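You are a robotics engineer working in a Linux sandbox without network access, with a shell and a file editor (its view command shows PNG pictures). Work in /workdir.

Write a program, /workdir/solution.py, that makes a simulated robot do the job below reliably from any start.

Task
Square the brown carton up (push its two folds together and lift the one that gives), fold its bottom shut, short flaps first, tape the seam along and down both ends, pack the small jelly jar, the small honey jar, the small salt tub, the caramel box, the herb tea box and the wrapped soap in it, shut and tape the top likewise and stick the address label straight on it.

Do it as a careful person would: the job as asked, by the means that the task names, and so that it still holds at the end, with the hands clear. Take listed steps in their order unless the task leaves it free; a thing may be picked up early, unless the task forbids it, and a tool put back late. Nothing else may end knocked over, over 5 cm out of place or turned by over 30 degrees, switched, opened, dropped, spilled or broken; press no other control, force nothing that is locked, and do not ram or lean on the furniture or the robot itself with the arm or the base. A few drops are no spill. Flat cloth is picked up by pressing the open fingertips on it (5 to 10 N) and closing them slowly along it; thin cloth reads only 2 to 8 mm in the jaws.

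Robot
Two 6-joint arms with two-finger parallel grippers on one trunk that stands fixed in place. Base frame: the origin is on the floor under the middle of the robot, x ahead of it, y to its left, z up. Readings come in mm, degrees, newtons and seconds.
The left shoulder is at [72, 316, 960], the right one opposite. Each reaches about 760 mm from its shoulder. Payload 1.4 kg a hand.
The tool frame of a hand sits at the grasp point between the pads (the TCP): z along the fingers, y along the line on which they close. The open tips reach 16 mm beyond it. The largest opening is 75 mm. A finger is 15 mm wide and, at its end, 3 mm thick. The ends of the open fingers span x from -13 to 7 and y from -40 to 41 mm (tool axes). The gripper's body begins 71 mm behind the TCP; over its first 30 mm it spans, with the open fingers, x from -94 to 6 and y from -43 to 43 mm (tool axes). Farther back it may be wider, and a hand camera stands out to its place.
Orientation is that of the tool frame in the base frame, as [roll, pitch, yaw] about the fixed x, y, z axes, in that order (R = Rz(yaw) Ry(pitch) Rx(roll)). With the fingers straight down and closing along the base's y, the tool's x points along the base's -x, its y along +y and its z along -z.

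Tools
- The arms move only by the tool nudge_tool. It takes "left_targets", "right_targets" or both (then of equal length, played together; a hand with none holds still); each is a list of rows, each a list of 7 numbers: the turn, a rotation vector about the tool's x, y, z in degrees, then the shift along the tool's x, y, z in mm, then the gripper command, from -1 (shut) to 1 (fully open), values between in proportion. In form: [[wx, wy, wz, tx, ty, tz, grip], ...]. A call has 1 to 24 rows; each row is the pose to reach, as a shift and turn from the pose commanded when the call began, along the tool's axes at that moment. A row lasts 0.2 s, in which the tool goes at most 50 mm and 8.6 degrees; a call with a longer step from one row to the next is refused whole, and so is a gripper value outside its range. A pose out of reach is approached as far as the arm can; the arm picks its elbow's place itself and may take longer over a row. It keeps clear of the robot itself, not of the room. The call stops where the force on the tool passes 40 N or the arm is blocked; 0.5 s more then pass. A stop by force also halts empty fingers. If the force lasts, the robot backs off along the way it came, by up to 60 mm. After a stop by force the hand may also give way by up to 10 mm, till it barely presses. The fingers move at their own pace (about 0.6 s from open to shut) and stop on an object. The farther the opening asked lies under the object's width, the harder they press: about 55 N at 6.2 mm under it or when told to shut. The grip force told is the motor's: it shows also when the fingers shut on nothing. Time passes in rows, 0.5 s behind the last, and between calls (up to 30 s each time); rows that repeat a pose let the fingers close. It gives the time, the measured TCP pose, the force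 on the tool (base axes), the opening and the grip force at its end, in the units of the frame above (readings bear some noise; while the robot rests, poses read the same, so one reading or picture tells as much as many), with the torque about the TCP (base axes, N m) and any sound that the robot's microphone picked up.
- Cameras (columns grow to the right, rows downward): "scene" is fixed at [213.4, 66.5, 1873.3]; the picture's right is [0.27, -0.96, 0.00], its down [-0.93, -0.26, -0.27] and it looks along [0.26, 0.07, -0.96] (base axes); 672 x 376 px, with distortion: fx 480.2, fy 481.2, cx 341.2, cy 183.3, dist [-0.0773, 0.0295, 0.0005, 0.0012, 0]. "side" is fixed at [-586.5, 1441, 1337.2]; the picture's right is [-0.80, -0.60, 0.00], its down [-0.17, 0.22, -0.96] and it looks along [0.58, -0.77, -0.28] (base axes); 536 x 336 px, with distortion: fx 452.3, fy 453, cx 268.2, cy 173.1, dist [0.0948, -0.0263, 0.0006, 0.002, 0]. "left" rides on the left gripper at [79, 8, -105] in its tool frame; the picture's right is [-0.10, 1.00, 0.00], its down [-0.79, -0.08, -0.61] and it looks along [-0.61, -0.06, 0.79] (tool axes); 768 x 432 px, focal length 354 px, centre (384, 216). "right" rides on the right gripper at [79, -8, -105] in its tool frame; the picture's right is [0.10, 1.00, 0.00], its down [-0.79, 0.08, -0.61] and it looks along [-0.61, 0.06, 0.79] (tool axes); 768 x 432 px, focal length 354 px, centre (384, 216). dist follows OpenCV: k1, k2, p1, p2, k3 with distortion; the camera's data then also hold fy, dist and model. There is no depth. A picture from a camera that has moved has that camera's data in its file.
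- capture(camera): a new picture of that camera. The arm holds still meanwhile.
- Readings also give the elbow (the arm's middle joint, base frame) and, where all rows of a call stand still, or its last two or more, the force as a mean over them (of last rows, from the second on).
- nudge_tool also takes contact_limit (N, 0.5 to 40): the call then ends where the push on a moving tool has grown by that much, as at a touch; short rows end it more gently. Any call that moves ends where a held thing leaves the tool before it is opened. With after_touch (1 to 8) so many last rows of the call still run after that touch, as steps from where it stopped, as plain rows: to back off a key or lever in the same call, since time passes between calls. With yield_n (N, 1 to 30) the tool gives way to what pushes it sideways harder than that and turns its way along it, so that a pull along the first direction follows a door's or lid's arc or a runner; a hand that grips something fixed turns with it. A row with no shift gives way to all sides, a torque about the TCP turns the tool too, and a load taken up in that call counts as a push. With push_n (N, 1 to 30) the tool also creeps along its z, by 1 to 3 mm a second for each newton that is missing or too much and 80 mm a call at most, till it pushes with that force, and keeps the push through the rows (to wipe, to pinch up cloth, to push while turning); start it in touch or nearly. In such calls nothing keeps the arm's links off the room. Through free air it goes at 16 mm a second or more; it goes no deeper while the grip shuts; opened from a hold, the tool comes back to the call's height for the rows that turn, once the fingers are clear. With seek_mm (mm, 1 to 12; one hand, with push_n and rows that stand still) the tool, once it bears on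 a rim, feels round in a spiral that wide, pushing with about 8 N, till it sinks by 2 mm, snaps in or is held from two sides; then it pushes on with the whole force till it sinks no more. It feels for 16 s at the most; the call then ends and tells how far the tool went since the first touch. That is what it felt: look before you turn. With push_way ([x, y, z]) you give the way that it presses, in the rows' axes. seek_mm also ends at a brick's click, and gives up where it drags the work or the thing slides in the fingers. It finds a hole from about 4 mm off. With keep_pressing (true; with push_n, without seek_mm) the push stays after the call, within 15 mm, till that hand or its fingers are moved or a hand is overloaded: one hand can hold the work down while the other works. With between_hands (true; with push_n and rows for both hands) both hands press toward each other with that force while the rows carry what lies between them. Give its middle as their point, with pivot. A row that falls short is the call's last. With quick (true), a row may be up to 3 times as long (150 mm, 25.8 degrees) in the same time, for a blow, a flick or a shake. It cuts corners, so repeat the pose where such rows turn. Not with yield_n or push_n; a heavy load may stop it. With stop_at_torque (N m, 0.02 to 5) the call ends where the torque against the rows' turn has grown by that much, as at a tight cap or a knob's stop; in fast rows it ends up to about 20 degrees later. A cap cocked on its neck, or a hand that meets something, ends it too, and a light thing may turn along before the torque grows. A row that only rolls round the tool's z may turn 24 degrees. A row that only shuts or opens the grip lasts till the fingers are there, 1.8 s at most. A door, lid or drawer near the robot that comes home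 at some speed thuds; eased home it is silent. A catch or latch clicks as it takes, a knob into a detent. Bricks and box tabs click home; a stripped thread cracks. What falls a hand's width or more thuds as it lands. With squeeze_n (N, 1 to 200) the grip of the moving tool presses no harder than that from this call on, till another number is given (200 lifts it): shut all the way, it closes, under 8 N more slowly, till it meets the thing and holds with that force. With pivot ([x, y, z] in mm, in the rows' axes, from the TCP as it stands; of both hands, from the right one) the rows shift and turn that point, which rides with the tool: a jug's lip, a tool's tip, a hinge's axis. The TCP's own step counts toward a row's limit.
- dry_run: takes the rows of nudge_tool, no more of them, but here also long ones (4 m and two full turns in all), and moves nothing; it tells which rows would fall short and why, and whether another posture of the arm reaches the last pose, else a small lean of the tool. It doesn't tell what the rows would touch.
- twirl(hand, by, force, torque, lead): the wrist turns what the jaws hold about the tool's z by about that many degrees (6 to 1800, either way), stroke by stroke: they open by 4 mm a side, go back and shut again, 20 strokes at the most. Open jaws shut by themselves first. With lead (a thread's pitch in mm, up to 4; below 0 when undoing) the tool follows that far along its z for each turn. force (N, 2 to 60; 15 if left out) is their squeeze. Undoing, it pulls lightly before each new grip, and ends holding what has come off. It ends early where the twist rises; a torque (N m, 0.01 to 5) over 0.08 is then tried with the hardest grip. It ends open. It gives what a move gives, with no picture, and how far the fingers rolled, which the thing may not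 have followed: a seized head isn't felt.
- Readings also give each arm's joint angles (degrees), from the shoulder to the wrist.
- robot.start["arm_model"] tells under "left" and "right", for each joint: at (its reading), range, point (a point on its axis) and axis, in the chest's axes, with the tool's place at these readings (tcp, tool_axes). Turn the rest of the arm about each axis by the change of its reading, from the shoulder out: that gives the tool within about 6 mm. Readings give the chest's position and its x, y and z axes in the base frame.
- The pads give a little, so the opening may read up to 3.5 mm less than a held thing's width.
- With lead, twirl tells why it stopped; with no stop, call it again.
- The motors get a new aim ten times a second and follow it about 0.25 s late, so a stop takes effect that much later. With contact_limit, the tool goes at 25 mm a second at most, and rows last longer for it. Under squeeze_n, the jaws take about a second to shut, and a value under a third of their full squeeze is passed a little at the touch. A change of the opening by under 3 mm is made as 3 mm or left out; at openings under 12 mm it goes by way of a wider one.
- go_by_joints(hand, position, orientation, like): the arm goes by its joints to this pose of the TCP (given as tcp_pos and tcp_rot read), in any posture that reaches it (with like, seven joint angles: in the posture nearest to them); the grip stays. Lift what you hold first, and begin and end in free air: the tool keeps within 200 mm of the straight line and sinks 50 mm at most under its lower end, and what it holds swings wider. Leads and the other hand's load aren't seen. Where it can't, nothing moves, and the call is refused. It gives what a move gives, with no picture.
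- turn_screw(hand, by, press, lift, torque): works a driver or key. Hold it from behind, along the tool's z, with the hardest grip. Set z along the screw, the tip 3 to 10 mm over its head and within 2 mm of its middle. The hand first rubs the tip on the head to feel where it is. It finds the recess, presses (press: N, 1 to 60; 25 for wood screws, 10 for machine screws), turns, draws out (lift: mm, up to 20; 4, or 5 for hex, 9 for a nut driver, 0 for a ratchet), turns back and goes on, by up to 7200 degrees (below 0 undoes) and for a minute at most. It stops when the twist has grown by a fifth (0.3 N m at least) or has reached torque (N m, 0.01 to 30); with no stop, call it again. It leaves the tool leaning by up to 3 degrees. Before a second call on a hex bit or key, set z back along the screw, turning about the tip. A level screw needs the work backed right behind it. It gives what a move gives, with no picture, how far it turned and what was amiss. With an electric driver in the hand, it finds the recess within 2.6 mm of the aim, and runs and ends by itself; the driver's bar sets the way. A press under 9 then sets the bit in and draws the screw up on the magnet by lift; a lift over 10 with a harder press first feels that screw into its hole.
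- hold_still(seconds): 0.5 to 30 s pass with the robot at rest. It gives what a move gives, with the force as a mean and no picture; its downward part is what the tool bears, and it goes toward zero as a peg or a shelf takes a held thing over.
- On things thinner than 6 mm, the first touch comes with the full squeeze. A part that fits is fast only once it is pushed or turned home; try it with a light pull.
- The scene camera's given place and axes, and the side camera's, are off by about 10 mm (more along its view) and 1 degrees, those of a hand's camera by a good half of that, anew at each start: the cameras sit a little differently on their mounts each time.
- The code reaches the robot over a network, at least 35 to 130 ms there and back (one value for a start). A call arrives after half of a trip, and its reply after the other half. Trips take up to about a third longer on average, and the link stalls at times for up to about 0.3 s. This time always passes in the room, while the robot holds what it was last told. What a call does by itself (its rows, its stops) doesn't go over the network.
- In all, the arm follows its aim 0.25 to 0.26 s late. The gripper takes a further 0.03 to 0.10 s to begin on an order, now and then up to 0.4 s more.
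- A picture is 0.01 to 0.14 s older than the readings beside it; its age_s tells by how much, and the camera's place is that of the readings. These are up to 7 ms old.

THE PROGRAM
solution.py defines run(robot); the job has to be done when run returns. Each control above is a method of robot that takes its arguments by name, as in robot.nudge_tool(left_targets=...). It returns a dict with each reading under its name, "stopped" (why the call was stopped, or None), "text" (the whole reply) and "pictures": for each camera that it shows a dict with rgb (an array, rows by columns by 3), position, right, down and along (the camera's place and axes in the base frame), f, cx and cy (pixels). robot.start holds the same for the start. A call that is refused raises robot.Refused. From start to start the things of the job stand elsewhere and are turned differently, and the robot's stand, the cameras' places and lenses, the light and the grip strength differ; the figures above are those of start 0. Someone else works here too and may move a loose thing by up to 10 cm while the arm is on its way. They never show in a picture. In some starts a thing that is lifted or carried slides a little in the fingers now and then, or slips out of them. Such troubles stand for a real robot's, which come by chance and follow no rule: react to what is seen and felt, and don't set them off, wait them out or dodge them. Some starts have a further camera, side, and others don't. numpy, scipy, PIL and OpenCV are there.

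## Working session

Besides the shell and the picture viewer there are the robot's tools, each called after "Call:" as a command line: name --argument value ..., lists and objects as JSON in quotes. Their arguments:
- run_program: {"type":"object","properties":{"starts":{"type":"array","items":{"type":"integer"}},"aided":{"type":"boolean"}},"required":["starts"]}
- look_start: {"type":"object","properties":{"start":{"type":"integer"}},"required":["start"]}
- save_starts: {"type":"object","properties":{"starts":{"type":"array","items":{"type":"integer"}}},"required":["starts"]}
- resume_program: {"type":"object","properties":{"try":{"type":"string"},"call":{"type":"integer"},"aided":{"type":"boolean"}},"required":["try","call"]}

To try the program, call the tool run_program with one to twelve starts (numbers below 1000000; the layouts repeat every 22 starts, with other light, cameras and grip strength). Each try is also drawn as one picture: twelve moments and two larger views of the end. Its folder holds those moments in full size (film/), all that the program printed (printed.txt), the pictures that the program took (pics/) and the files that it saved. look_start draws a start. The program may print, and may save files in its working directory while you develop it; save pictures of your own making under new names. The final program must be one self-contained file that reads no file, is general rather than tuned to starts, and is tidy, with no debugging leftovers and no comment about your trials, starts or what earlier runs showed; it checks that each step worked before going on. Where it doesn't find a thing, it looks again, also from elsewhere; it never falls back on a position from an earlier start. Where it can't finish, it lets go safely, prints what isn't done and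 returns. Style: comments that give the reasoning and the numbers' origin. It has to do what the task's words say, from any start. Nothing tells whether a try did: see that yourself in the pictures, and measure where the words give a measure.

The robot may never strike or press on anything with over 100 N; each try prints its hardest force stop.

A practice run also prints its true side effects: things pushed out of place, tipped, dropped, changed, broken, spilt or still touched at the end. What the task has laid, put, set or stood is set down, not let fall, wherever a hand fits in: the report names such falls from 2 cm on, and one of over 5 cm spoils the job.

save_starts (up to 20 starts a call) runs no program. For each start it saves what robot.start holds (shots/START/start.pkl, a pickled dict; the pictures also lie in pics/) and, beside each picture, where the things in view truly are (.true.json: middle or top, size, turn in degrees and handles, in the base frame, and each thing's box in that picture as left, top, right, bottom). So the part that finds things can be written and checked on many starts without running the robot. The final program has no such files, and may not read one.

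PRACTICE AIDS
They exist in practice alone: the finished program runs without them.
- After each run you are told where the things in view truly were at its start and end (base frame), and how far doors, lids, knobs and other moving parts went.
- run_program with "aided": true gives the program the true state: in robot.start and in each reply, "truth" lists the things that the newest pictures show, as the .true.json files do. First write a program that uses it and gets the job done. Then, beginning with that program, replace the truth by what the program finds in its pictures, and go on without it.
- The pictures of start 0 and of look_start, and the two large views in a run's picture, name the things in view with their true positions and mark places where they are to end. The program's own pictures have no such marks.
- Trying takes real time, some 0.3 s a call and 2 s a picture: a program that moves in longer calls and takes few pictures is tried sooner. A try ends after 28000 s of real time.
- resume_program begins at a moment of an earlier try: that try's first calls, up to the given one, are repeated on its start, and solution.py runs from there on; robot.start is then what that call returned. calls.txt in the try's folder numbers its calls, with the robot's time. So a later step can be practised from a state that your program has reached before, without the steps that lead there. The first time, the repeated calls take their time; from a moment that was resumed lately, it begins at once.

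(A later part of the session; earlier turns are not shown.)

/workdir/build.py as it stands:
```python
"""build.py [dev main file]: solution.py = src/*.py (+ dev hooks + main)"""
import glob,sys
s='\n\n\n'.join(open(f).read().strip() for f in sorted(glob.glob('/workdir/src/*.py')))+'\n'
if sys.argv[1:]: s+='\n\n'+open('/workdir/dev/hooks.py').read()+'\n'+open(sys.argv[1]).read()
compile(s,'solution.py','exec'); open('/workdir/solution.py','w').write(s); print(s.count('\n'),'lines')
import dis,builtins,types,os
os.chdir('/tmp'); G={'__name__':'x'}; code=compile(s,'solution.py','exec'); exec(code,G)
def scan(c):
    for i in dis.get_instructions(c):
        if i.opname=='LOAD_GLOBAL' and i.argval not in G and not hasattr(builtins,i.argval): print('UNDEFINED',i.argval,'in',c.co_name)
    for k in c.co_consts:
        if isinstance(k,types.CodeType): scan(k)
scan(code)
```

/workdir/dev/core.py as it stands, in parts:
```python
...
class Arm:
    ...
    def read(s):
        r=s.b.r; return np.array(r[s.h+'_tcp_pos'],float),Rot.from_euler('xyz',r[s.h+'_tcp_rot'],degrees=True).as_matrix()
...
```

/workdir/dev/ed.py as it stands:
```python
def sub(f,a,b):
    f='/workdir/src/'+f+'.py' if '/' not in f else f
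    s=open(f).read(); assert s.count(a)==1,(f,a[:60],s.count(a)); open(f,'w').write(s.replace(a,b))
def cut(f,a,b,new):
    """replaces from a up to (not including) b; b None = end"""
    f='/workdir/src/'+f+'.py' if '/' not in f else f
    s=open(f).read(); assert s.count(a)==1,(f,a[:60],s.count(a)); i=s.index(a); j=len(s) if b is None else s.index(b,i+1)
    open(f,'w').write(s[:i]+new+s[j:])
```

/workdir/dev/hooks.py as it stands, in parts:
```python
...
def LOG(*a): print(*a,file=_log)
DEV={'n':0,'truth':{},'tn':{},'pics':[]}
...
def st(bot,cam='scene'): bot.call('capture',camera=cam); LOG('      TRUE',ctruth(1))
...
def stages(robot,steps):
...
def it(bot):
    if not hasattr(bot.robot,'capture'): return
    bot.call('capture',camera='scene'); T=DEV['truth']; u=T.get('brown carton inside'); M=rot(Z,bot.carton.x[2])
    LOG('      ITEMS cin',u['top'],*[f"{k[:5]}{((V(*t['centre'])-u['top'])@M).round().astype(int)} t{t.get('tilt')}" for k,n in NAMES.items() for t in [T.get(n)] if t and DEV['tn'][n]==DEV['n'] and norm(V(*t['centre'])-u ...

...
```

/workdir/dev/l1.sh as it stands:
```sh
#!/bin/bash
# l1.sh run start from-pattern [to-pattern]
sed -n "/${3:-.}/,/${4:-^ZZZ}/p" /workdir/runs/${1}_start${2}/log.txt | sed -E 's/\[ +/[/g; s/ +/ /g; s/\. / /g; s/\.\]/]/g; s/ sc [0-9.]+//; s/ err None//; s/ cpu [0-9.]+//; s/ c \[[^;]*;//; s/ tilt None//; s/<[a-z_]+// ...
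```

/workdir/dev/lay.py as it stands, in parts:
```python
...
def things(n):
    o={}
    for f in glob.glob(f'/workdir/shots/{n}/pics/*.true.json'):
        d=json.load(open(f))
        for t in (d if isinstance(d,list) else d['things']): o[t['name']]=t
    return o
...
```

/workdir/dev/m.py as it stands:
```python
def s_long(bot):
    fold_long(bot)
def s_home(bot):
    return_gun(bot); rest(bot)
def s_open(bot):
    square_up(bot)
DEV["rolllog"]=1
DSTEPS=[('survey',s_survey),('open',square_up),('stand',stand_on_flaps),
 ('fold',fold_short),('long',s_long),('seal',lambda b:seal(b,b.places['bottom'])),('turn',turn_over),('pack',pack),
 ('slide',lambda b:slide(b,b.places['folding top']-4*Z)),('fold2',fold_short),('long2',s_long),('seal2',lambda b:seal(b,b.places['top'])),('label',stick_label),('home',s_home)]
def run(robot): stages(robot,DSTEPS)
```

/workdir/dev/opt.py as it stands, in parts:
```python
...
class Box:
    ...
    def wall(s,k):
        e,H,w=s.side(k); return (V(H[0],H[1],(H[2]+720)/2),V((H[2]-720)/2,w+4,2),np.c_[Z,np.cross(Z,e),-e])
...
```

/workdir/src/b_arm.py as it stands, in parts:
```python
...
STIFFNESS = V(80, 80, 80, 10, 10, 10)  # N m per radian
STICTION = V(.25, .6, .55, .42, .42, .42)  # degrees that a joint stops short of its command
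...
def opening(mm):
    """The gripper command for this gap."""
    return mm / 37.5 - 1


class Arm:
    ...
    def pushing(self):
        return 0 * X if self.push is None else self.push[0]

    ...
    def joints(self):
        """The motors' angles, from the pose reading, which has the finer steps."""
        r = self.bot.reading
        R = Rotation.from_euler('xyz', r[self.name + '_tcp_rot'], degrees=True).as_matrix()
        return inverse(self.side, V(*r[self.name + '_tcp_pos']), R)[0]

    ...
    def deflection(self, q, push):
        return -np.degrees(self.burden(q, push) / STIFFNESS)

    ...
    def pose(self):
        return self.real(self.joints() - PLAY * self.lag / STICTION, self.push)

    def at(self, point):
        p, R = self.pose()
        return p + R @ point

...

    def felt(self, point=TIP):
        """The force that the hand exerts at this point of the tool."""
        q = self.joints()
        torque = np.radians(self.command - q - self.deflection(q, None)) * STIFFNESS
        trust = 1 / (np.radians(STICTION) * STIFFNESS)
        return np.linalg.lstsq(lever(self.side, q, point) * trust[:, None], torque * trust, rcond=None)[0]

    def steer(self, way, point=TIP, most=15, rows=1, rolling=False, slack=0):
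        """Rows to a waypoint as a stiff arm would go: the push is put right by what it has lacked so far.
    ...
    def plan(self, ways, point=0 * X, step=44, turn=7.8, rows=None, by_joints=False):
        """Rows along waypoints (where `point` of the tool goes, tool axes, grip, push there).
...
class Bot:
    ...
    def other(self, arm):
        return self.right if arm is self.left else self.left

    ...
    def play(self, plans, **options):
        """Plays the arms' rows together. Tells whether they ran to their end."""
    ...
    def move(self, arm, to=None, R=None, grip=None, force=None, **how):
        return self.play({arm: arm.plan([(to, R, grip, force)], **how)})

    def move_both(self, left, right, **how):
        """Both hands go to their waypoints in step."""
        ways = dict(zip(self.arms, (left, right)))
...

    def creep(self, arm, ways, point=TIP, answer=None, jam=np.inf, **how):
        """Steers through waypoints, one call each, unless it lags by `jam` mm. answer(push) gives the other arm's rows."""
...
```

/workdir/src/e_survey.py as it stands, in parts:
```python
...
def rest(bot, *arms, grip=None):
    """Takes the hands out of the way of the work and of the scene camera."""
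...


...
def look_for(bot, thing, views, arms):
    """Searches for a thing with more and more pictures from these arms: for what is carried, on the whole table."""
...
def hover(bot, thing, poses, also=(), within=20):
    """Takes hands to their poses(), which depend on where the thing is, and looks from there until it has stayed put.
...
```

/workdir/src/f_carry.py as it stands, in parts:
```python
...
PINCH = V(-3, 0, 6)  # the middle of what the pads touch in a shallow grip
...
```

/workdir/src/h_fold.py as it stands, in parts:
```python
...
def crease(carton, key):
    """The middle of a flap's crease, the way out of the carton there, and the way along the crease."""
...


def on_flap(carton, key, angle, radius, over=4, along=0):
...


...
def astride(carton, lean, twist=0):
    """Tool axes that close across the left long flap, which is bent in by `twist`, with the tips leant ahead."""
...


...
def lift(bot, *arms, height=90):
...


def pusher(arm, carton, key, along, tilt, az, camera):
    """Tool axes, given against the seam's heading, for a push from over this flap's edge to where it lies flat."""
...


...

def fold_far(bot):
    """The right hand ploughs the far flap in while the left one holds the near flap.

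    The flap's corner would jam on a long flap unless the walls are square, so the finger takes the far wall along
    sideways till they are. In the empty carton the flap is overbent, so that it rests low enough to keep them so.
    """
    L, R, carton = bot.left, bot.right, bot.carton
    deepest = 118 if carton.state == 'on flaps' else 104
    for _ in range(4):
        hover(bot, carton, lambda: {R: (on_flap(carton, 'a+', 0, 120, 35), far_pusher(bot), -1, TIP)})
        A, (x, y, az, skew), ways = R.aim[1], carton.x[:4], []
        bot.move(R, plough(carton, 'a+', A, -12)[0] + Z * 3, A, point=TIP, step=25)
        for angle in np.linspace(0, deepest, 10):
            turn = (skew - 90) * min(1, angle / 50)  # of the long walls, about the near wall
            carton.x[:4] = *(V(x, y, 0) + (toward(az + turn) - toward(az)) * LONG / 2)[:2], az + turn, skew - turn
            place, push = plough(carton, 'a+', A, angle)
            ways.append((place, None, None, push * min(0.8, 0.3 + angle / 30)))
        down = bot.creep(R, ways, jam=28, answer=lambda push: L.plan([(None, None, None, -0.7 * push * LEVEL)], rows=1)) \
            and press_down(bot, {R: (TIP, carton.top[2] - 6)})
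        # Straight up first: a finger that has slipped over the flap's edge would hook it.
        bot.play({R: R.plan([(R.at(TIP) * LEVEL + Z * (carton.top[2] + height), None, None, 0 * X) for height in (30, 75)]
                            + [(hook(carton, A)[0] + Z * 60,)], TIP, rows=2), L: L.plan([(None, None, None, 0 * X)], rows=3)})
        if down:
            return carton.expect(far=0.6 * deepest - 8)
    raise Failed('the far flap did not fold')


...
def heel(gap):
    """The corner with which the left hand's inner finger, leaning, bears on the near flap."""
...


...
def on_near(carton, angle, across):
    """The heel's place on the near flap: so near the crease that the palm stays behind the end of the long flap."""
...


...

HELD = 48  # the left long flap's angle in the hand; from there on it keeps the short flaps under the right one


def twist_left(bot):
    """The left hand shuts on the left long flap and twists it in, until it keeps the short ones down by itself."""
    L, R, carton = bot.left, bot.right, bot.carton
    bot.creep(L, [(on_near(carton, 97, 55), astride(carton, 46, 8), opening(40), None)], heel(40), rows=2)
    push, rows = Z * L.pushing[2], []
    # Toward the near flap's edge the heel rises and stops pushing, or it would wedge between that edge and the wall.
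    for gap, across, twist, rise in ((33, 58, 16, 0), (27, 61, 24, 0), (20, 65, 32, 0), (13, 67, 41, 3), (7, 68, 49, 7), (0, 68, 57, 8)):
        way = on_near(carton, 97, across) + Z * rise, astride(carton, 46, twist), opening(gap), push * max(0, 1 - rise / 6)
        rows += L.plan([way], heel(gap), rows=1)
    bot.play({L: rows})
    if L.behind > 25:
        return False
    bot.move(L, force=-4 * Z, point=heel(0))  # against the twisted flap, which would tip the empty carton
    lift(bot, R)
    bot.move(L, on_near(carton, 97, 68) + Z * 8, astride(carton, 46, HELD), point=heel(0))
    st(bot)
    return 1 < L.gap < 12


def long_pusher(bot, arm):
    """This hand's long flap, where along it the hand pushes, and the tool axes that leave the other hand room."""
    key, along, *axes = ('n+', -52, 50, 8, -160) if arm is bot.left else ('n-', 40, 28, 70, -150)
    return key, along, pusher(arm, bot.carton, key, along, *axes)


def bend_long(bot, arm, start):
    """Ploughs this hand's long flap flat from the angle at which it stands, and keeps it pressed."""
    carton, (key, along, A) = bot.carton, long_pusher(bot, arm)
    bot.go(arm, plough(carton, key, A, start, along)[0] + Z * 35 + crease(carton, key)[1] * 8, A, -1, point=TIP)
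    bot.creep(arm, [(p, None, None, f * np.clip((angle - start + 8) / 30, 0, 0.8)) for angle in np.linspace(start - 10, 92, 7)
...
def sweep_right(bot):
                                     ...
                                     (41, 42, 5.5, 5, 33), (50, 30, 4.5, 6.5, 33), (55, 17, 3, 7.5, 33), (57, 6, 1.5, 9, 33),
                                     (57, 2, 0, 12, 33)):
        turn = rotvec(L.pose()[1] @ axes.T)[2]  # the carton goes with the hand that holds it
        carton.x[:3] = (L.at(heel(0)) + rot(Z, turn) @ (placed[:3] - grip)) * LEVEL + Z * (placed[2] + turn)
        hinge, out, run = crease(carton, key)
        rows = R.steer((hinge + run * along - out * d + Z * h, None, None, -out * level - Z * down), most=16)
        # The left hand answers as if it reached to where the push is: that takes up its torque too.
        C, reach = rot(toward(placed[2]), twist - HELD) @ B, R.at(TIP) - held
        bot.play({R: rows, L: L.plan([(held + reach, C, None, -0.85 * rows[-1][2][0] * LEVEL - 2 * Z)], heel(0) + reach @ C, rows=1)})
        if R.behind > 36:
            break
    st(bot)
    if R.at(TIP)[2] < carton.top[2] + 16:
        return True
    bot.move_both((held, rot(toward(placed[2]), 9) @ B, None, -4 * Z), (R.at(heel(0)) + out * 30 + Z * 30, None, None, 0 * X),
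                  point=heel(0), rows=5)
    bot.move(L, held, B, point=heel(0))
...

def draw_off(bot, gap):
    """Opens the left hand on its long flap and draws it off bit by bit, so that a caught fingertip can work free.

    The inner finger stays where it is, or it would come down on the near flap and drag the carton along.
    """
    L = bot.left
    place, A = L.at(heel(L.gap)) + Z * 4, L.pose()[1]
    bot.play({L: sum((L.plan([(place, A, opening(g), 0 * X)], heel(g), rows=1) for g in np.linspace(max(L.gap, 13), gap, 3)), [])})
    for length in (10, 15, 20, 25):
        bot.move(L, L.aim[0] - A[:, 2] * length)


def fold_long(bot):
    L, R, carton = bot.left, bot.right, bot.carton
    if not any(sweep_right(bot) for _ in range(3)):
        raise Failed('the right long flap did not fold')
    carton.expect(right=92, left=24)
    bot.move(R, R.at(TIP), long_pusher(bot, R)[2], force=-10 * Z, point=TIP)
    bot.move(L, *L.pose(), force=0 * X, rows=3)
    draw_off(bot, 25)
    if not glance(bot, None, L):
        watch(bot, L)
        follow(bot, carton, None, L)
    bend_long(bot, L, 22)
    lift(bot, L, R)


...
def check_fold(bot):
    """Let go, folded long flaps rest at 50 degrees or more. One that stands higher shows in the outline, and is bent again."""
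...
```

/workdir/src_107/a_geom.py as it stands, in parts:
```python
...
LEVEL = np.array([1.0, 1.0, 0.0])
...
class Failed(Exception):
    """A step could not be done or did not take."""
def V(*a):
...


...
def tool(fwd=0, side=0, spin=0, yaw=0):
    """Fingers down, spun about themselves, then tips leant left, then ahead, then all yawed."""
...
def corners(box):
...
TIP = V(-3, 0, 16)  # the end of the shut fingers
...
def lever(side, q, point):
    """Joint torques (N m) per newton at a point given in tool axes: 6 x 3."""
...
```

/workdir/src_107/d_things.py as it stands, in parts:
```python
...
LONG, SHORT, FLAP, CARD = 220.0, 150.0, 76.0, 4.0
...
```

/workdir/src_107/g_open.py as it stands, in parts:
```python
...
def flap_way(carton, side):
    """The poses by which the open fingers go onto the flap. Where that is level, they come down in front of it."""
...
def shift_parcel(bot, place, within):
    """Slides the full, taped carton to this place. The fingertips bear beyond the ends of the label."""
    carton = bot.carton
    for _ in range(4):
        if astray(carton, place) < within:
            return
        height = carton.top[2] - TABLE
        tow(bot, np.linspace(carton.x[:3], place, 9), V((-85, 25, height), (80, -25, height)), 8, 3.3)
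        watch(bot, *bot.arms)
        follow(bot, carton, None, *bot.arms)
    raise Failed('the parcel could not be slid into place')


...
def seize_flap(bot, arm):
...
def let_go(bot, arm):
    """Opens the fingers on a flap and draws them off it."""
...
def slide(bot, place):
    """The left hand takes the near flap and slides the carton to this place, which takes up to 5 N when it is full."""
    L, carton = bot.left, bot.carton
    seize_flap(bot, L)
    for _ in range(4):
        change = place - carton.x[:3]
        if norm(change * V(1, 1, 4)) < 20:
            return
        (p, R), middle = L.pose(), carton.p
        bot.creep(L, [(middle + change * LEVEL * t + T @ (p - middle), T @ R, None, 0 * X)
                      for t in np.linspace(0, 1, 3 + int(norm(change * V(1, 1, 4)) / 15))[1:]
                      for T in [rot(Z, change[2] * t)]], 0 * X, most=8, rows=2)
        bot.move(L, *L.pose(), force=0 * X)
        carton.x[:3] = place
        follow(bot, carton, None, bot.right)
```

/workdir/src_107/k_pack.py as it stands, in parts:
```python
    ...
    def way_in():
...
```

```bash
cd /workdir; cat src/k_pack.py; for s in 47 36; do echo == $s; bash dev/l1.sh 108 $s "CKPT pack" "CKPT fold2" | grep -E "saw carton|glance|ITEMS|!|recog" | cut -c1-150; done
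```

```text
# =====================================================================================
# Packing. The hand has to go 12 cm down between the standing flaps. Each arm fills the row along its own
# long wall, with its camera outside that flap. The ends of a row are reached by setting the item down
# tilted: let go, it settles outward. The low soap needs the whole hand inside.
# =====================================================================================
FLOOR = 8.0  # the top of the shut flaps
# Each item's place along the seam and left of it, and the camera's heading against the seam.
CELLS = {'jelly jar': (76, 42, 90), 'honey jar': (-72, 42, 90), 'salt tub': (2, 46, 90),
         'caramel box': (-72, -42, -90), 'herb tea box': (70, -42, -90), 'soap': (0, -30, 180)}


def climb(x, steps, merit):
    """Improves x by these steps, one or two at a time, for as long as merit(rows of x) grows."""
    moves = np.r_[np.zeros((1, len(x))), np.diag(steps), -np.diag(steps)]
    moves = np.unique((moves[:, None] + moves).reshape(-1, len(x)), axis=0)
    best = -np.inf
    while (merits := merit(x + moves)).max() > best + 0.01:
        x, best = x + moves[merits.argmax()], merits.max()
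    return x, best


def lining(bot):
    """What the hand may meet in the carton."""
    walls, flaps, _ = bot.carton.panels(bot.carton.x)
    return walls + flaps + [block(local(bot.carton.x, (a, n, FLOOR + size[2] / 2)), size / 2, rot(Z, bot.carton.x[2]))
                            for a, n, size in bot.packed]


def stowing(bot, arm, item, lean, width):
    """The best way to stand the item near its cell: its merit, the place, and the pinch and tool axes at release."""
    carton, blocks, cell = bot.carton, lining(bot), V(*CELLS[item.name])

    def poses(x):  # x: place (2), the camera's heading, the tilt of the item's top (2), the height of release
        tilt = np.c_[x[:, 3:5], 0 * x[:, 0]] @ rot(Z, carton.x[2]).T + 1e-6 * X
        T, edge = rv(np.cross(Z, tilt)), unit(tilt) * width / 2
        foot = local(carton.x, np.c_[x[:, :2], FLOOR + abs(x[:, 5])])
        pinch = foot + edge + np.einsum('kij,kj->ki', T, Z * (item.size[2] - DEPTH) - edge)
        return foot, pinch, T @ rv(Z * (carton.x[2] + x[:, 2:3] + 180)) @ tool(lean)

    def merit(x):
        foot, pinch, Rs = poses(x)
        hand = bot.rate(arm, (pinch - Rs @ PINCH)[:, None], Rs[:, None], width + 8, blocks, 8, False, ((), ()), 2)
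        tilt = norm(x[:, 3:5])
        return hand + 2 * np.minimum(distance(foot + Z * 20, blocks) - item.size[0] / 2, 4) - 0.25 * norm(x[:, :2] - cell[:2]) \
            - abs(x[:, 2] - cell[2]) * (0.02 if item.round else 0.2) - 0.1 * tilt - 2 * np.maximum(tilt - 22, 0) \
            - 0.3 * abs(x[:, 5]) - 3 * np.maximum(abs(x[:, 5]) - 12, 0)

    starts = [np.r_[cell, -cell[0] / 4, across, 4] for across in (-10, 0, 10)]
    x, best = max((climb(x, (2, 2, 5, 2, 2, 2), merit) for x in starts), key=lambda found: found[1])
    return (best, x[:2], *(part[0] for part in poses(x[None])[1:]))


def way_out(bot, arm, item, pinch, R, gap):
    """Poses from the release up to where the item clears the flaps. The hand leans as its reach requires."""
    ways, blocks = [(pinch, R), (pinch - R[:, 2] * 20, R)], lining(bot)
    shifts, turns = grid((-7, 0, 7), (-7, 0, 7), [22]), grid((-5, 0, 5), (-5, 0, 5), [0])
    shifts, turns = np.repeat(shifts, 9, 0), np.tile(turns, (9, 1))
    while ways[-1][0][2] < bot.carton.top[2] + FLAP + item.size[2]:
        ps, Rs = ways[-1][0] + shifts, rv(turns) @ ways[-1][1]
        merit = bot.rate(arm, (ps - Rs @ PINCH)[:, None], Rs[:, None], gap, blocks, 15, False, ((), ()))
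        i = (merit - 0.1 * norm(shifts * LEVEL) - 0.1 * norm(turns)).argmax()
        ways.append((ps[i], Rs[i]))
    return ways


def stow(bot, item):
    """Stands the item in the carton. Tells whether it got there: it may slip out of the fingers on the way."""
    arm, carton, rated = hand_for(bot, item), bot.carton, {}

    def merit(R):
        key = round(np.degrees(np.arcsin(-R[2, 0]))), round(width_in(item, R))
        if key not in rated:
            rated[key] = stowing(bot, arm, item, *key)[0]
        return rated[key]

    def merits():
        Rs = grips(item)
        Rs = Rs[abs(Rs[:, 2, 0]) < sind(25)]
        return Rs, rate_grips(bot, arm, item, Rs, item.p), V(*map(merit, Rs))

    def choose():
        Rs, taking, placing = merits()
        return Rs[(taking + placing).argmax()]

    def way_in():
        R = item.grasp[0]
        width = width_in(item, R)
        _, place, pinch, R = stowing(bot, arm, item, np.degrees(np.arcsin(-R[2, 0])), width)
        return place, way_out(bot, arm, item, pinch, R, width + 8)[::-1]

    if merits()[1].max() < 22:  # the steep hand doesn't get at it where it stands
        set_aside(bot, item, packing_zone(bot))
    take(bot, arm, item, choose)
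    width = width_in(item, item.grasp[0])
    for _ in range(3):
        hover(bot, carton, lambda: {arm: (*way_in()[1][0], None, PINCH)}, [bot.other(arm)])
        if arm.gap < width - 8:
            arm.load = arm.held = item.holder = None
            bot.things.append(item)
            look_for(bot, item, [], [arm])
            return False
        place, ways = way_in()
        bot.play({arm: arm.plan(ways, PINCH, step=16)})
        short = arm.at(PINCH)[2] - ways[-1][0][2]
        LOG('   short', round(short), 'gap', arm.gap)
        if short < 20:  # otherwise the hand or the item stands on something
            arm.load = arm.held = item.holder = None
            bot.play({arm: arm.plan([(None, None, opening(width + 9))])}, squeeze_n=200)
            bot.packed.append((*place, item.size))
        bot.play({arm: arm.plan(ways[-2::-1], PINCH, step=25)})
        if not item.holder:
            it(bot)
            return True
    raise Failed(f'the {item.name} does not go into the carton')


def packing_zone(bot):
    return [block(local(bot.carton.x, 0 * X), (150, 130, 99), rot(Z, bot.carton.x[2]))]


def pack(bot):
    bot.packed = []
    for name in CELLS:
        item = next(item for item in bot.items if item.name == name)
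        while (first := easiest(bot, [item])) is not item:
            set_aside(bot, first, packing_zone(bot) + [block(item.p, (70, 70, 99))])
        watch(bot, bot.other(hand_for(bot, item)))
        if not any(stow(bot, item) for _ in range(3)):
            raise Failed(f'the {name} keeps slipping out')
    watch(bot, *bot.arms)
== 47
 saw carton [460 6 -31 90 5 2 12 6] moved 2 sup 0.87/287 cin [457, 7, 728] yaw 149.0; lb=90 bt=3 ft=4 rt=1 bw=90 lw=90
 ITEMS cin [458.0, 7.0, 728.0] jelly[78 38 30] t0
 saw carton [461 10 -31 90 4 5 10 2] moved 4 sup 0.84/250 cin [458, 7, 728] yaw 149.0; rb=90 bt=3 ft=4 rt=1 bw=90 rw=90
 ITEMS cin [458.0, 7.0, 728.0] jelly[78 38 30] t0 honey[-63 45 30] t0
 saw carton [459 9 -31 90 4 6 11 8] moved 2 sup 0.86/275 cin [458, 7, 728] yaw 149.0; bt=3 ft=4 rt=1 bw=90 lw=90 rw=90
 ITEMS cin [458.0, 8.0, 728.0] jelly[78 38 30] t0 salt [1 49 26] t0 honey[-63 44 30] t0
 saw carton [459 6 -31 90 5 4 6 6] moved 3 sup 0.82/282 cin [458, 8, 728] yaw 149.0; rb=90 bt=3 ft=4 rt=1 bw=90 rw=90
 ITEMS cin [458.0, 8.0, 728.0] jelly[78 38 30] t0 salt [0 49 26] t0 caram[-70 -36 29] t0 honey[-63 43 30] t0
 saw carton [460 2 -31 90 5 4 3 6] moved 4 sup 0.80/259 cin [458, 8, 728] yaw 149.0; lb=90 bt=3 ft=4 rt=1 bw=90 lw=90
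 ITEMS cin [458.0, 8.0, 728.0] herb [67 -35 31] t0 jelly[78 38 30] t0 salt [0 49 26] t0 caram[-70 -36 29] t0 honey[-63 44 30] t0
 saw carton [460 4 -32 90 7 4 5 6] moved 2 sup 0.82/278 cin [458, 8, 728] yaw 149.0; bt=3 ft=4 rt=1 bw=90 lw=90 rw=90
 ITEMS cin [457.0, 6.0, 728.0] herb [67 -35 31] t0 jelly[78 40 30] t0 salt [0 49 26] t0 caram[-70 -35 29] t0 honey[-63 45 30] t0 soap[5 -23 13] t0
 saw carton [457 6 -31 90 3 10 12 7] moved 4 sup 0.86/366 cin [457, 6, 728] yaw 149.0; rb=90 bt=3 ft=3 rt=1 bw=90 rw=90
 saw carton [506 -50 -36 90 2 6 8 1] moved 8 sup 0.94/187 cin [504, -55, 728] yaw 145.0; fb=90 rb=90 ft=4 rt=2 bw=90 rw=90
== 36
 saw carton [444 5 -32 91 4 3 8 4] moved 3 sup 0.79/282 cin [447, 3, 728] yaw 148.0; lb=90 bt=1 lt=1 rt=1 bw=93 lw=87
 ITEMS cin [448.0, 3.0, 728.0] jelly[72 37 30] t0
 saw carton [445 6 -31 91 4 3 7 -1] moved 2 sup 0.81/280 cin [448, 3, 728] yaw 148.0; rb=90 bt=1 lt=1 rt=1 bw=93 rw=87
 ITEMS cin [448.0, 3.0, 728.0] jelly[72 37 30] t0 honey[-71 39 30] t0
 saw carton [443 7 -31 91 2 4 6 -3] moved 2 sup 0.73/266 cin [448, 3, 728] yaw 148.0; bt=1 lt=1 rt=1 bw=93 lw=87 rw=87
 ITEMS cin [448.0, 3.0, 728.0] jelly[72 37 30] t0 salt [-6 48 26] t0 honey[-70 39 30] t0
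 saw carton [445 5 -32 91 5 2 5 2] moved 2 sup 0.83/347 cin [448, 3, 728] yaw 148.0; rb=90 bt=1 lt=1 rt=1 bw=93 rw=87
 ITEMS cin [448.0, 3.0, 728.0] jelly[72 37 30] t0 salt [-6 48 26] t0 caram[-70 -48 29] t0 honey[-71 39 30] t0
 saw carton [444 2 -32 91 4 3 3 3] moved 3 sup 0.88/351 cin [448, 3, 728] yaw 148.0; lb=90 bt=1 lt=1 rt=1 bw=93 lw=87
 ITEMS cin [448.0, 3.0, 728.0] herb [66 -37 31] t0 jelly[72 37 30] t0 salt [-6 48 26] t0 caram[-70 -48 29] t0 honey[-71 39 30] t0
 saw carton [445 4 -33 92 3 1 2 -2] moved 2 sup 0.77/309 cin [448, 3, 728] yaw 148.0; bt=1 lt=1 rt=1 bw=93 lw=87 rw=87
 saw carton [445 4 -32 92 3 1 2 -3] moved 0 sup 0.77/322 cin [448, 3, 728] yaw 148.0; bt=1 lt=1 rt=9 bw=93 lw=87 rw=87
 saw carton [446 4 -32 92 3 1 3 -3] moved 0 sup 0.77/321 cin [448, 3, 728] yaw 148.0; bt=1 lt=1 rt=16 bw=93 lw=87 rw=87
 ITEMS cin [448.0, 3.0, 728.0] herb [67 -36 31] t0 jelly[72 38 30] t0 salt [-7 48 26] t0 caram[-70 -49 29] t0 honey[-71 38 30] t0 soap[-2 -19 13] t0
 saw carton [444 7 -32 92 4 2 7 0] moved 3 sup 0.89/389 cin [448, 3, 728] yaw 148.0; fb=90 rb=90 bt=1 lt=1 rt=20 bw=93 rw=87
 saw carton [444 6 -32 92 3 3 6 1] moved 1 sup 0.91/381 cin [448, 3, 728] yaw 148.0; rb=90 bt=-1 lt=1 rt=20 bw=93 rw=87
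 saw carton [444 6 -32 92 3 3 6 1] moved 1 sup 0.88/378 cin [448, 3, 728] yaw 148.0; rb=90 bt=-2 lt=1 rt=20 bw=93 rw=87
```

```bash
cd /workdir; bash dev/l1.sh 108 36 "CKPT pack" "CKPT slide" | tail -42 | cut -c1-140; echo; bash dev/l1.sh 108 47 "CKPT turn" "CKPT pack" | grep -E "saw|glance|recog|!" | cut -c1-160;  bash dev/l1.sh 108 47 "CKPT open" "CKPT turn" | grep -E "saw c|glance|TRUE" | grep -E "ft=|bt=" | cut -c1-160 | head -20; cat src/j_turn.py
```

```text
 saw carton [445 5 -32 91 5 2 5 2] moved 2 sup 0.83/347 cin [448, 3, 728] yaw 148.0; rb=90 bt=1 lt=1 rt=1 bw=93 rw=87
#492 stow<> | r [372 6 772] e[0 -1 3] f[-0.5 0.4 -3.5] g39
 short 3 gap 39.2
#493 stow<> | r [372 6 772] e[0 -2 3] f[-0.6 0.4 -3.4] g50
#494 stow<> | r [386 12 964] e[0 1 0] f[0.2 0 0.5] g49
 ITEMS cin [448.0, 3.0, 728.0] jelly[72 37 30] t0 salt [-6 48 26] t0 caram[-70 -48 29] t0 honey[-71 39 30] t0
#496 go | r [348 -356 828] e[0 -1 -1] f[0.3 -0.4 -0.3] g75
 saw herb tea box [345 -354 45] moved 3 sup 0.94/78 err [0.1 1.1 0.4] 
#498 take | r [344 -355 760] e[-1 -1 1] f[-0.2 -0.7 -3.5] g75
#499 take | r [343 -355 758] e[-2 -1 -1] f[-0 -0.5 -2.2] g48
#500 take | r [346 -356 839] e[1 -2 0] f[0.4 0.4 3.1] g48
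#501 go | r [474 -52 972] e[0 -2 3] f[0.8 -0.2 -2.5] g48
 saw carton [444 2 -32 91 4 3 3 3] moved 3 sup 0.88/351 cin [448, 3, 728] yaw 148.0; lb=90 bt=1 lt=1 rt=1 bw=93 lw=87
#505 stow<> | r [476 -62 775] e[1 1 4] f[0.3 -0.6 -2.8] g48
 short 4 gap 48.5
#506 stow<> | r [476 -63 773] e[1 0 1] f[0.1 -0.5 -2.1] g58
#507 stow<> | r [474 -54 971] e[0 -1 3] f[-0.4 -0.2 0.3] g58
 ITEMS cin [448.0, 3.0, 728.0] herb [66 -37 31] t0 jelly[72 37 30] t0 salt [-6 48 26] t0 caram[-70 -48 29] t0 honey[-71 39 30] t0
#509 go | r [379 -416 798] e[-2 0 -1] f[0.2 0.2 1.2] g75
 saw soap [372 -414 159] moved 5 sup 1.00/75 err [2.5 -1.3 0.7] 
#511 take | r [374 -416 729] e[-2 0 -1] f[1 -0.1 -3.8] g75
#512 take | r [372 -415 727] e[-3 0 -3] f[0.2 -0 -1.6] g42
#513 take | r [375 -416 808] e[-1 0 -2] f[-1.1 0.6 4.9] g42
#514 go | r [426 4 940] e[0 0 4] f[1.2 -0.2 -0.4] g42
 saw carton [445 4 -33 92 3 1 2 -2] moved 2 sup 0.77/309 cin [448, 3, 728] yaw 148.0; bt=1 lt=1 rt=1 bw=93 lw=87 rw=87
#518 stow<> | r [441 3 774] e[11 20 35] f[3 -1.5 -10.6] g42
 short 35 gap 41.8
#519 stow<> | r [427 -2 931] e[0 -1 -6] f[-1.3 0.5 3.1] g42
#520 go | r [426 -2 931] e[0 -1 -6] f[-1.1 0.6 3 ] g42
 saw carton [445 4 -32 92 3 1 2 -3] moved 0 sup 0.77/322 cin [448, 3, 728] yaw 148.0; bt=1 lt=1 rt=9 bw=93 lw=87 rw=87
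#524 stow<> | r [441 -8 764] e[11 10 24] f[1.7 -0.6 -7.7] g42
 short 24 gap 41.8
#525 stow<> | r [426 -1 931] e[0 0 -5] f[-0.6 0.5 2.2] g42
#526 go | r [425 -1 932] e[-1 0 -5] f[-0.6 0.4 2.1] g42
 saw carton [446 4 -32 92 3 1 3 -3] moved 0 sup 0.77/321 cin [448, 3, 728] yaw 148.0; bt=1 lt=1 rt=16 bw=93 lw=87 rw=87
#530 stow<> | r [436 -13 757] e[6 5 18] f[1.3 -0.3 -6.3] g42
 short 18 gap 41.8
#531 stow<> | r [436 -13 757] e[6 5 17] f[1.3 -0.3 -6 ] g51
#532 stow<> | r [427 0 933] e[0 1 -4] f[-0.3 0.6 1.7] g51
 ITEMS cin [448.0, 3.0, 728.0] herb [67 -36 31] t0 jelly[72 38 30] t0 salt [-7 48 26] t0 caram[-70 -49 29] t0 honey[-71 38 30] t0 soap[-2 -1
#534 go | r [306 -233 988] e[0 0 1] f[0.3 0.3 -0.4] g75
CKPT slide call 534 t 796

 saw carton [502 -37 -30 90 90 90 90 90] moved 15 sup 0.62/251 cin [496, -39, 891] yaw -30.0; bb=90 fb=90 lb=90 rb=90 ft=6 lw=90
 saw carton [499 -43 -29 90 90 90 90 90] moved 7 sup 0.59/184 cin [496, -39, 891] yaw -30.0; bb=90 fb=90 lb=90 bt=3 bw=90 lw=90
 recognise on end [0.82] [559 -74 -28 90 2 2 10 5]
 saw carton [561 -78 -27 90 1 1 4 7] moved 4 sup 0.68/272 cin [597, -96, 834] yaw 62.0; fb=90 lb=90 bt=3 ft=6 bw=90 lw=90
 recognise upright [0.86] [461 7 -32 90 5 4 9 6]
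 saw carton [485 -41 -34 90 80 81 23 57] moved 7 sup 0.86/355 cin [481, -43, 891] yaw -34.0; bb=19 fb=50 lb=87 rb=87 ft=1 lt=1 lw=90
 saw carton [484 -48 -34 90 78 80 20 55] moved 7 sup 0.89/214 cin [481, -43, 891] yaw -34.0; fb=50 lb=87 rb=87 ft=1 lw=90 rw=90
 saw carton [506 -4 -45 90 81 82 45 62] moved 0 sup 0.80/299 cin [502, -6, 891] yaw -46.0; bb=36 fb=53 lb=88 rb=89 ft=5 lt=1 lw=92
 saw carton [472 -20 -31 91 82 85 45 56] moved 16 sup 0.79/316 cin [468, -23, 891] yaw -30.0; bb=36 fb=51 lb=86 rb=88 ft=6 lt=1 lw=91
 saw carton [492 -32 -31 90 81 87 45 56] moved 14 sup 0.76/299 cin [488, -34, 891] yaw -30.0; bb=36 fb=51 lb=86 rb=88 ft=6 lt=1 lw=91
 saw carton [491 -40 -30 91 78 85 38 57] moved 8 sup 0.75/176 cin [488, -34, 891] yaw -30.0; fb=51 lb=86 rb=88 ft=6 lw=91 rw=91
 saw carton [481 -24 -29 90 90 90 90 90] moved 0 sup 0.62/254 cin [475, -27, 891] yaw -28.0; bb=90 fb=90 lb=90 rb=90 ft=6 lw=90
# =====================================================================================
# Turning the carton over. On its flaps it offers nothing to grip, so it is pinched by its long walls
# and rolled onto its far end. The fingers' backs are slippery: the right hand bears it with the edge
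# of a pad, and the left fingertip only backs that up. On end, it is taken by a flap.
# =====================================================================================
PAD = V(-3, -37.5, 16)  # the end of the right hand's outer pad
SQUEEZE = 6.0  # from about 9 N on, the soft arms twist aside
# The pinch, 30 mm from the top and the near end, as the carton rolls over the flaps' edge: how far along the
# seam from the carton's middle, how high, and how far the right hand leans back. It turns with the carton at first.
ROLL = ((-80, 149, 58), (-78, 175, 54), (-72, 205, 45), (-62, 231, 30), (-45, 250, 12), (-10, 245, 10), (25, 232, 10),
        (55, 215, 10), (75, 200, 10), (88, 187, 10))


def backing_axes(bot):
    """The left tool's axes against the seam. It leans well into its wall and stays beside what the carton sweeps."""
    x, turn = bot.carton.x, rot(Z, bot.carton.x[2])
    Rs = V(*[rot(z, spin) @ frame(z, Y) for tilt in (45, 55, 65) for az in range(-90, -39, 10) for spin in range(0, 360, 20)
             for z in [toward(az) * sind(tilt) - Z * cosd(tilt)]])
    spots = local(x, [(along, HALF + off, height) for along, height, _ in ROLL[::3] for off in (0, 25)])
    swept = block(local(x, 150 * Z), (250, HALF, 200), turn)
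    merit = bot.rate(bot.left, spots - (turn @ Rs @ TIP)[:, None], (turn @ Rs)[:, None], 0, fixtures(bot) + [swept], 12, other=((), ()))
    return Rs[(merit - 20 * Rs[:, 1, 2]).argmax()]


def bearing(x, along, height, lean, off):
    """The right pad's place and the tool axes. The pad bites while it is within about 40 degrees of the wall."""
    return (local(x, (along, -HALF - off, height)),
            rot(Z, x[2]) @ frame(Y * sind(40) + (X * sind(lean) - Z * cosd(lean)) * cosd(40), Y))


def first_pinch(carton):
    p, R = bearing(carton.x, *ROLL[0], 10)
    return p - R @ PAD, R


def tip_over(bot):
    L, R, carton = bot.left, bot.right, bot.carton
    backing = backing_axes(bot)

    def ways(along, height, lean, off=0, force=0):
        turn = rot(Z, carton.x[2])
        # Pushing a little higher, the left finger keeps its side from sagging.
        return {L: (local(carton.x, (along, HALF + off, height + 6)), turn @ backing, -1, -force * turn[:, 1]),
                R: (*bearing(carton.x, along, height, lean, off), 1, force * turn[:, 1])}

    def pinch(*step):
        ran = bot.play({arm: arm.plan([way], point, rows=3) for (arm, way), point in zip(ways(*step).items(), (TIP, PAD))})
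        return ran and abs(norm(L.at(TIP) - R.at(PAD)) - 2 * (HALF + step[3])) < 25

    hover(bot, carton, lambda: {arm: (*way[:3], point) for (arm, way), point in zip(ways(*ROLL[0], 24).items(), (TIP, PAD))}, within=15)
    for off, force in ((10, 0), (-1, 0), (0, 2), (0, SQUEEZE)):
        pinch(*ROLL[0], off, force)
    for along, height, lean in ROLL:
        if not pinch(along, height, lean, 0, SQUEEZE):
            break
    for step in ((height, lean, 0, 2), (height + 3, lean, 0), (height + 20, lean + 10, 25)):
        pinch(along, *step)
    recognise(bot, Carton((*local(carton.x, X * 66)[:2], carton.x[2], 90, 0, 0, 0, 0), 'on end'), carton)


def turn_over(bot):
    for _ in range(6):
        if bot.carton.state == 'upright':
            return
        if bot.carton.state == 'on flaps':
            shove(bot, bot.places['bottom'] + 12 * X)  # nearer, the hand's camera meets the robot's body
            tip_over(bot)
        elif stand(bot, bot.right, bot.places['packing'], 'upright'):
            let_go(bot, bot.right)
            recognise(bot, bot.carton)
    raise Failed('the carton could not be turned over')
```

```bash
cd /workdir; for f in runs/10[78]*/log.txt; do echo -n "$f: "; sed -n '/CKPT pack/,/CKPT slide/p' $f | grep -B1 "short" | grep stow | sed -E 's/.*e\[ *([-0-9]+) +([-0-9]+) +([-0-9]+)\].*/(\1 \2 \3)/' | tr '\n' ' '; echo; done | grep "("; grep -n "def arm_balls" -B32 -A22 src/a_geom.py
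```

```text
runs/107_start23/log.txt: (-1 0 1) (2 1 1) (0 -2 2) (1 0 4) (3 2 6) (2 0 2) 
runs/107_start35/log.txt: (-3 -2 1) (-1 -1 1) (1 -3 6) (1 0 4) (1 1 4) (1 0 4) 
runs/107_start36/log.txt: (-1 2 -1) (0 -1 -1) (2 -2 4) (0 -2 3) (-1 0 2) (-6 -1 8) 
runs/107_start39/log.txt: (-1 0 0) (0 -3 0) (1 -1 2) (1 -2 4) (1 -1 3) (0 0 0) 
runs/107_start40/log.txt: (0 1 1) (-1 1 0) (-2 0 4) (-1 0 4) (1 0 1) (1 1 3) 
runs/107_start42/log.txt: (-2 1 -1) (1 -1 0) (0 0 2) (0 -2 2) (3 2 7) (1 -1 6) 
runs/107_start43/log.txt: (-1 1 0) (-1 -1 2) (0 -1 4) (0 -1 -1) (4 1 6) (-2 2 10) 
runs/108_start26/log.txt: (1 0 4) (0 0 2) (0 -2 3) (0 -1 2) (3 2 5) (0 0 4) 
runs/108_start36/log.txt: (-1 1 0) (0 0 -1) (1 -1 2) (0 -1 3) (1 1 4) (11 20 35) (11 10 24) (6 5 18) 
runs/108_start41/log.txt: (-1 1 0) (0 0 0) (1 0 3) (1 -1 3) (2 1 5) (3 1 10) 
runs/108_start46/log.txt: (-1 0 -1) (-2 -2 -2) (-2 -1 2) (-1 -4 4) (1 0 3) (-1 1 8) 
runs/108_start47/log.txt: (-2 1 -1) (1 -1 2) (0 -1 3) (1 1 2) (3 2 5) (1 2 7) 
runs/108_start49/log.txt: (-1 0 1) (0 0 1) (-1 1 2) (1 0 2) (3 1 3) (-3 0 1) 
runs/108_start50/log.txt: (0 2 -1) (0 0 0) (-1 -1 2) (1 0 4) (2 1 3) (1 0 4) 
runs/108_start51/log.txt: (-1 2 0) (-1 0 0) (-1 -1 3) (1 1 4) (2 2 5) (1 0 2) 
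171-def lever(side, q, point):
172-    """Joint torques (N m) per newton at a point given in tool axes: 6 x 3."""
173-    axes, origins, p, R = joint_axes(side, q)
174-    return np.cross(axes, (p + R @ point - origins) / 1000)
175-
176-
177-def own_weight(side, q):
178-    """Joint torques from the links' weight. The masses are rough: only the pattern matters."""
179-    axes, o, _, R = joint_axes(side, q)
180-    torque = np.zeros(6)
181-    for kg, middle, k in ((1.2, (o[1] + o[2]) / 2, 2), (1.0, (o[2] + o[3]) / 2, 3),
182-                          (0.5, (o[3] + o[4]) / 2, 4), (0.8, o[4] + R @ V(10, 0, 60), 6)):
183-        torque[:k] += np.cross(axes[:k], (middle - o[:k]) / 1000) @ (-9.81 * kg * Z)
184-    return torque
185-
186-
187-FINGER_ENDS = [0, 1, 2, 9, 10, 11]  # the balls of hand_balls that are meant to touch things
188-HAND_BALLS = 24
189-
190-
191-def hand_balls(side, gap):
192-    """Balls (x, y, z, radius) that cover the fingers, their flared roots, the body and the camera."""
193-    g, balls = gap / 2, []
194-    for k in (1, -1):
195-        balls += [(-3, k * (g + 2), 10, 5), (-5, k * (g + 4), -3, 8), (-8, k * (g + 7), -20, 12),
196-                  (-25, k * (g + 8), -35, 13), (-8, k * (g + 12), -47, 15), (-42, k * (g + 12), -54, 15),
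197-                  (-76, k * (g + 12), -56, 15), (-14, k * 25, -72, 20), (-74, k * 25, -72, 20)]
198-    balls += [(-44, 0, -100, 32), (-44, 0, -135, 32), (-44, 0, -166, 34),
199-              (82, -8 * side, -108, 20), (10, 0, -135, 8), (45, 0, -128, 8)]
200-    return np.array(balls, float)
201-
202-
203:def arm_balls(side, q, gap, held=None):
204-    """Middles and radii of balls that cover the hand, the links and what the hand holds."""
205-    p, R, (S, E, P, W, _, x5) = forward(side, q)
206-    own = hand_balls(side, gap) if held is None else np.r_[hand_balls(side, gap), held]
207-    links = [W - 70 * x5, (W + P) / 2 - 30 * x5] + [P + (E - P) * t for t in (0, .2, .4, .6, .8, 1)] \
208-        + [E + (S - E) * t for t in (.2, .4, .6)]
209-    middles = np.concatenate([p[..., None, :] + np.einsum('...ij,kj->...ki', R, own[:, :3]),
210-                              np.stack(links, -2)], -2)
211-    return middles, np.r_[own[:, 3], 40, 38, 38, 36, 36, 36, 42, 52, 42, 36, 36]
212-
213-
```

```bash
cd /workdir; cp -r src src_108; cat > /tmp/e1.py <<'EOF'
exec(open('/workdir/dev/ed.py').read())
cut('h_fold','HELD = 48','def long_pusher','''HELD = 48  # the left long flap's angle in the hand; from there on it keeps the short flaps under the right one


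def twist_left(bot):
    """The left hand twists the left long flap in and shuts on it, so that it keeps the short ones down by itself.

    The heel stays well inside the near flap's edge, or it would wedge between that edge and the wall.
    It keeps pushing down, or the twist would tip the empty carton.
    """
    L, R, carton = bot.left, bot.right, bot.carton
    place = on_near(carton, 97, 53)
    bot.creep(L, [(place, astride(carton, 46, 8), opening(40), None)], heel(40), rows=2)
    push = Z * L.pushing[2]

    def twist(*steps):
        bot.play({L: [L.plan([(p, astride(carton, 46, angle), opening(gap), push)], heel(gap), rows=1)[0] for p, angle, gap in steps]})
        return L.behind < 25

    def shut_at(angle):
        return on_flap(carton, 'n+', angle, 15, -1.5, 31 - LONG / 2)

    if not (twist(*[(place, angle, gap) for angle, gap in ((16, 35), (24, 31), (32, 28), (40, 26), (47, 26), (54, 26), (60, 26))])
            and twist(*[(place + (shut_at(60) - place) * t, 60, 26 * (1 - t)) for t in (0.3, 0.6, 1, 1)])):
        return False
    st(bot)
    lift(bot, R)
    twist(*[(shut_at(angle), angle, 0) for angle in (54, HELD)])
    st(bot)
    return 1 < L.gap < 12


''')
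sub('h_fold',"-0.85 * rows[-1][2][0] * LEVEL - 2 * Z)], heel(0) + reach @ C, rows=1)})",
 "-0.85 * rows[-1][2][0] * LEVEL - Z * max(2, 7 - down))],\n                                     heel(0) + reach @ C, rows=1)})")
cut('h_fold','def draw_off','def fold_long','''def draw_off(bot, gap):
    """Opens the left hand on its long flap and draws it off bit by bit, wider where a fingertip is caught."""
    L = bot.left
    place, A = L.pose()
    bot.move(L, place + Z * 4, A, opening(gap), 0 * X, rows=3)
    for length in (10, 15, 20, 25):
        gap = min(75, gap + 20 * (L.behind > 8))
        bot.move(L, L.aim[0] - A[:, 2] * length, grip=opening(gap))


''')
sub('h_fold',"    draw_off(bot, 25)\n","    draw_off(bot, 22)\n")
sub('h_fold','''def fold_far(bot):''','''def splay(bot, angle):
    """Both hands lean the long flaps out by this angle, of which a quarter stays. Their pushes cancel."""
    carton, keys = bot.carton, dict(zip(bot.arms, ('n+', 'n-')))
    hover(bot, carton, lambda: {arm: (on_flap(carton, key, 0, 110, -24), pusher(arm, carton, key, 0, 20, 55 * arm.side, 180), -1, TIP)
                                for arm, key in keys.items()})
    bot.move_both(*[(on_flap(carton, key, 0, 60, -24),) for key in keys.values()], point=TIP, step=20)
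    for part, push in ((0, 1), (0.5, 3), (1, 4), (1, 4)):
        bot.play({arm: arm.steer((on_flap(carton, key, -angle * part, 60, -4), None, None, crease(carton, key)[1] * push), most=8)
                  for arm, key in keys.items()})
    st(bot)
    bot.move_both(*[(on_flap(carton, key, 0, 60, -15), None, None, 0 * X) for key in keys.values()], point=TIP, rows=3)
    lift(bot, *bot.arms)
    st(bot)


def fold_far(bot):''')
sub('h_fold','''    sideways till they are. In the empty carton the flap is overbent, so that it rests low enough to keep them so.
''','''    sideways till they are. In the empty carton the flap is overbent, so that it rests low enough to keep them so.
    It also jams on a long flap that leans in by 3 degrees, which the pictures don't show: then these are leant out.
''')
sub('h_fold','''    for _ in range(4):
        hover(bot, carton, lambda: {R: (on_flap(carton, 'a+', 0, 120, 35)''','''    for lean in (0, 0, 16, 0, 24, 0):
        if lean:
            let_go(bot, L)
            splay(bot, lean)
            rest(bot, R)
            slide(bot, carton.x[:3].copy())
        hover(bot, carton, lambda: {R: (on_flap(carton, 'a+', 0, 120, 35)''')
sub('g_open','''    for _ in range(3):
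        hover(bot, carton, lambda: {arm: (*flap_way(carton, arm.side)[0], 0.2, 0 * X)}, [bot.other(arm)])''','''    for gap in (45, 70, 70):  # a flap that is missed may have been bent
        hover(bot, carton, lambda: {arm: (*flap_way(carton, arm.side)[0], opening(gap), 0 * X)}, [bot.other(arm)])''')
sub('h_fold',"            rest(bot, R)\n            slide(bot, carton.x[:3].copy())\n","            seize_flap(bot, L)\n")
# packing
sub('b_arm','''    def felt(self, point=TIP):
        """The force that the hand exerts at this point of the tool."""
        q = self.joints()
        torque = np.radians(self.command - q - self.deflection(q, None)) * STIFFNESS
        trust = 1 / (np.radians(STICTION) * STIFFNESS)
        return np.linalg.lstsq(lever(self.side, q, point) * trust[:, None], torque * trust, rcond=None)[0]
''','''    def strain(self, point):
        """The force at this point of the tool that best explains the joints' deflection, and how much it leaves unexplained."""
        q = self.joints()
        torque = np.radians(self.command - q - self.deflection(q, None)) * STIFFNESS
        trust = 1 / (np.radians(STICTION) * STIFFNESS)
        return np.linalg.lstsq(lever(self.side, q, point) * trust[:, None], torque * trust, rcond=None)[:2]

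    def felt(self, point=TIP):
        """The force that the hand exerts at this point of the tool."""
        return self.strain(point)[0]
''')
cut('k_pack','''    for _ in range(3):
        hover(bot, carton, lambda: {arm: (*way_in()''','def packing_zone','''    aside = 0 * X
    for _ in range(4):
        hover(bot, carton, lambda: {arm: (*way_in()[1][0], None, PINCH)}, [bot.other(arm)])
        if arm.gap < width - 8:
            arm.load = arm.held = item.holder = None
            bot.things.append(item)
            look_for(bot, item, [], [arm])
            return False
        place, ways = way_in()
        ways = [(p + aside, R) for p, R in ways]
        for i, way in enumerate(ways):  # bit by bit, for a harder push on a flap's edge would bend it
            bot.move(arm, *way, point=PINCH, step=16)
            if arm.behind > 14:
                break
        short = arm.at(PINCH)[2] - ways[-1][0][2]
        LOG('   short', round(short), 'gap', arm.gap, 'caught', [np.round(arm.strain(p)[1], 1) for p in CATCHES])
        if short < 16:
            arm.load = arm.held = item.holder = None
            bot.play({arm: arm.plan([(None, None, opening(width + 9))])}, squeeze_n=200)
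            bot.packed.append((*place, item.size))
        else:  # the next way keeps farther off with what is caught
            aside = aside - 0.08 * arm.aim[1] @ min(CATCHES, key=lambda point: arm.strain(point)[1].sum()) * LEVEL
        bot.play({arm: arm.plan(ways[i::-1], PINCH, step=25)})
        if not item.holder:
            it(bot)
            return True
    raise Failed(f'the {item.name} does not go into the carton')


''')
sub('k_pack','''

def climb(''','''# What may catch on the way down, in tool axes: the item, the camera and the body's far corners.
CATCHES = V(0, 0, 25), V(95, 0, -90), V(-85, 35, -50), V(-85, -35, -50)


def climb(''')
EOF
python3 /tmp/e1.py && python3 build.py dev/m.py; grep -n "CKPT" runs/108_start37/log.txt runs/108_start38/log.txt runs/108_start31/log.txt runs/108_start44/log.txt runs/108_start36/log.txt | grep -E "fold |pack|slide"; sed -n 1,40p src/g_open.py
```

```text
3097 lines
runs/108_start37/log.txt:142:CKPT fold call 164 t 247
runs/108_start38/log.txt:119:CKPT fold call 139 t 218
runs/108_start31/log.txt:349:CKPT fold call 372 t 538
runs/108_start44/log.txt:127:CKPT fold call 149 t 235
runs/108_start36/log.txt:157:CKPT fold call 181 t 293
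runs/108_start36/log.txt:407:CKPT pack call 438 t 622
runs/108_start36/log.txt:492:CKPT slide call 534 t 796
# =====================================================================================
# Making room, squaring the carton up and standing it on its top flaps
# =====================================================================================
def fixtures(bot):
    return bot.obstacles(bot.carton, *bot.items)


def flap_grip(carton, side=-1):
    """Where and how the left hand holds the near short flap, or the right hand the right long one.

    It leans along the flap, so that it can do so before and after a quarter turn, and holds so far
    toward one corner that the fingers' flared roots stay clear of the flap at the other.
    """
    flap, off, lean = (1, 43, 35) if side < 0 else (3, 15, 20)
    middle, _, axes = carton.panels(carton.x)[1][flap]
    run, reach, face = axes.T
    return middle + reach * 31 - run * off, frame(-reach * cosd(lean) - run * sind(lean), -side * face)


def flap_way(carton, side):
    """The poses by which the open fingers go onto the flap. Where that is level, they come down in front of it."""
    (grip, R), out = flap_grip(carton, side), carton.placed(carton.x)[3]
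    if out[2] > 0.5:
        return [(grip + out * 55, R), (grip, R)]
    return [(grip + out * 32 + Z * height, R) for height in (130, 70, 10)] + [(grip, R)]


def rate_flap_ways(bot, cartons, blocks):
    ways = [flap_way(carton, -1) for carton in cartons]
    return rate_poses(bot, bot.left, sum(ways, []), 45, blocks).reshape(len(cartons), -1).min(-1)


def rate_poses(bot, arm, poses, gap, blocks):
    """The merit of single poses (TCP, tool axes), where a want of room or reach counts threefold."""
    ps, Rs = (V(*part)[:, None] for part in zip(*poses))
    merit = bot.rate(arm, ps, Rs, gap, blocks, other=((), ()))
    return merit + 2 * np.minimum(merit - 20, 0)


def rate_room(xs, points, blocks, enough):
```

```bash
cd /workdir; cat > dev/m3.py <<'EOF'
def s_long(bot):
    fold_long(bot); check_fold(bot); st(bot); raise Failed('ok stop')
def s_slide(bot):
    slide(bot,bot.places['folding top']-4*Z); raise Failed('ok stop')
DEV["rolllog"]=1
DSTEPS=[('survey',s_survey),('open',square_up),('stand',stand_on_flaps),
 ('fold',fold_short),('long',s_long),('pack',pack),
 ('slide',s_slide),('fold2',fold_short),('long2',s_long)]
def run(robot): stages(robot,DSTEPS)
EOF
python3 build.py dev/m3.py
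```

```text
3095 lines
```

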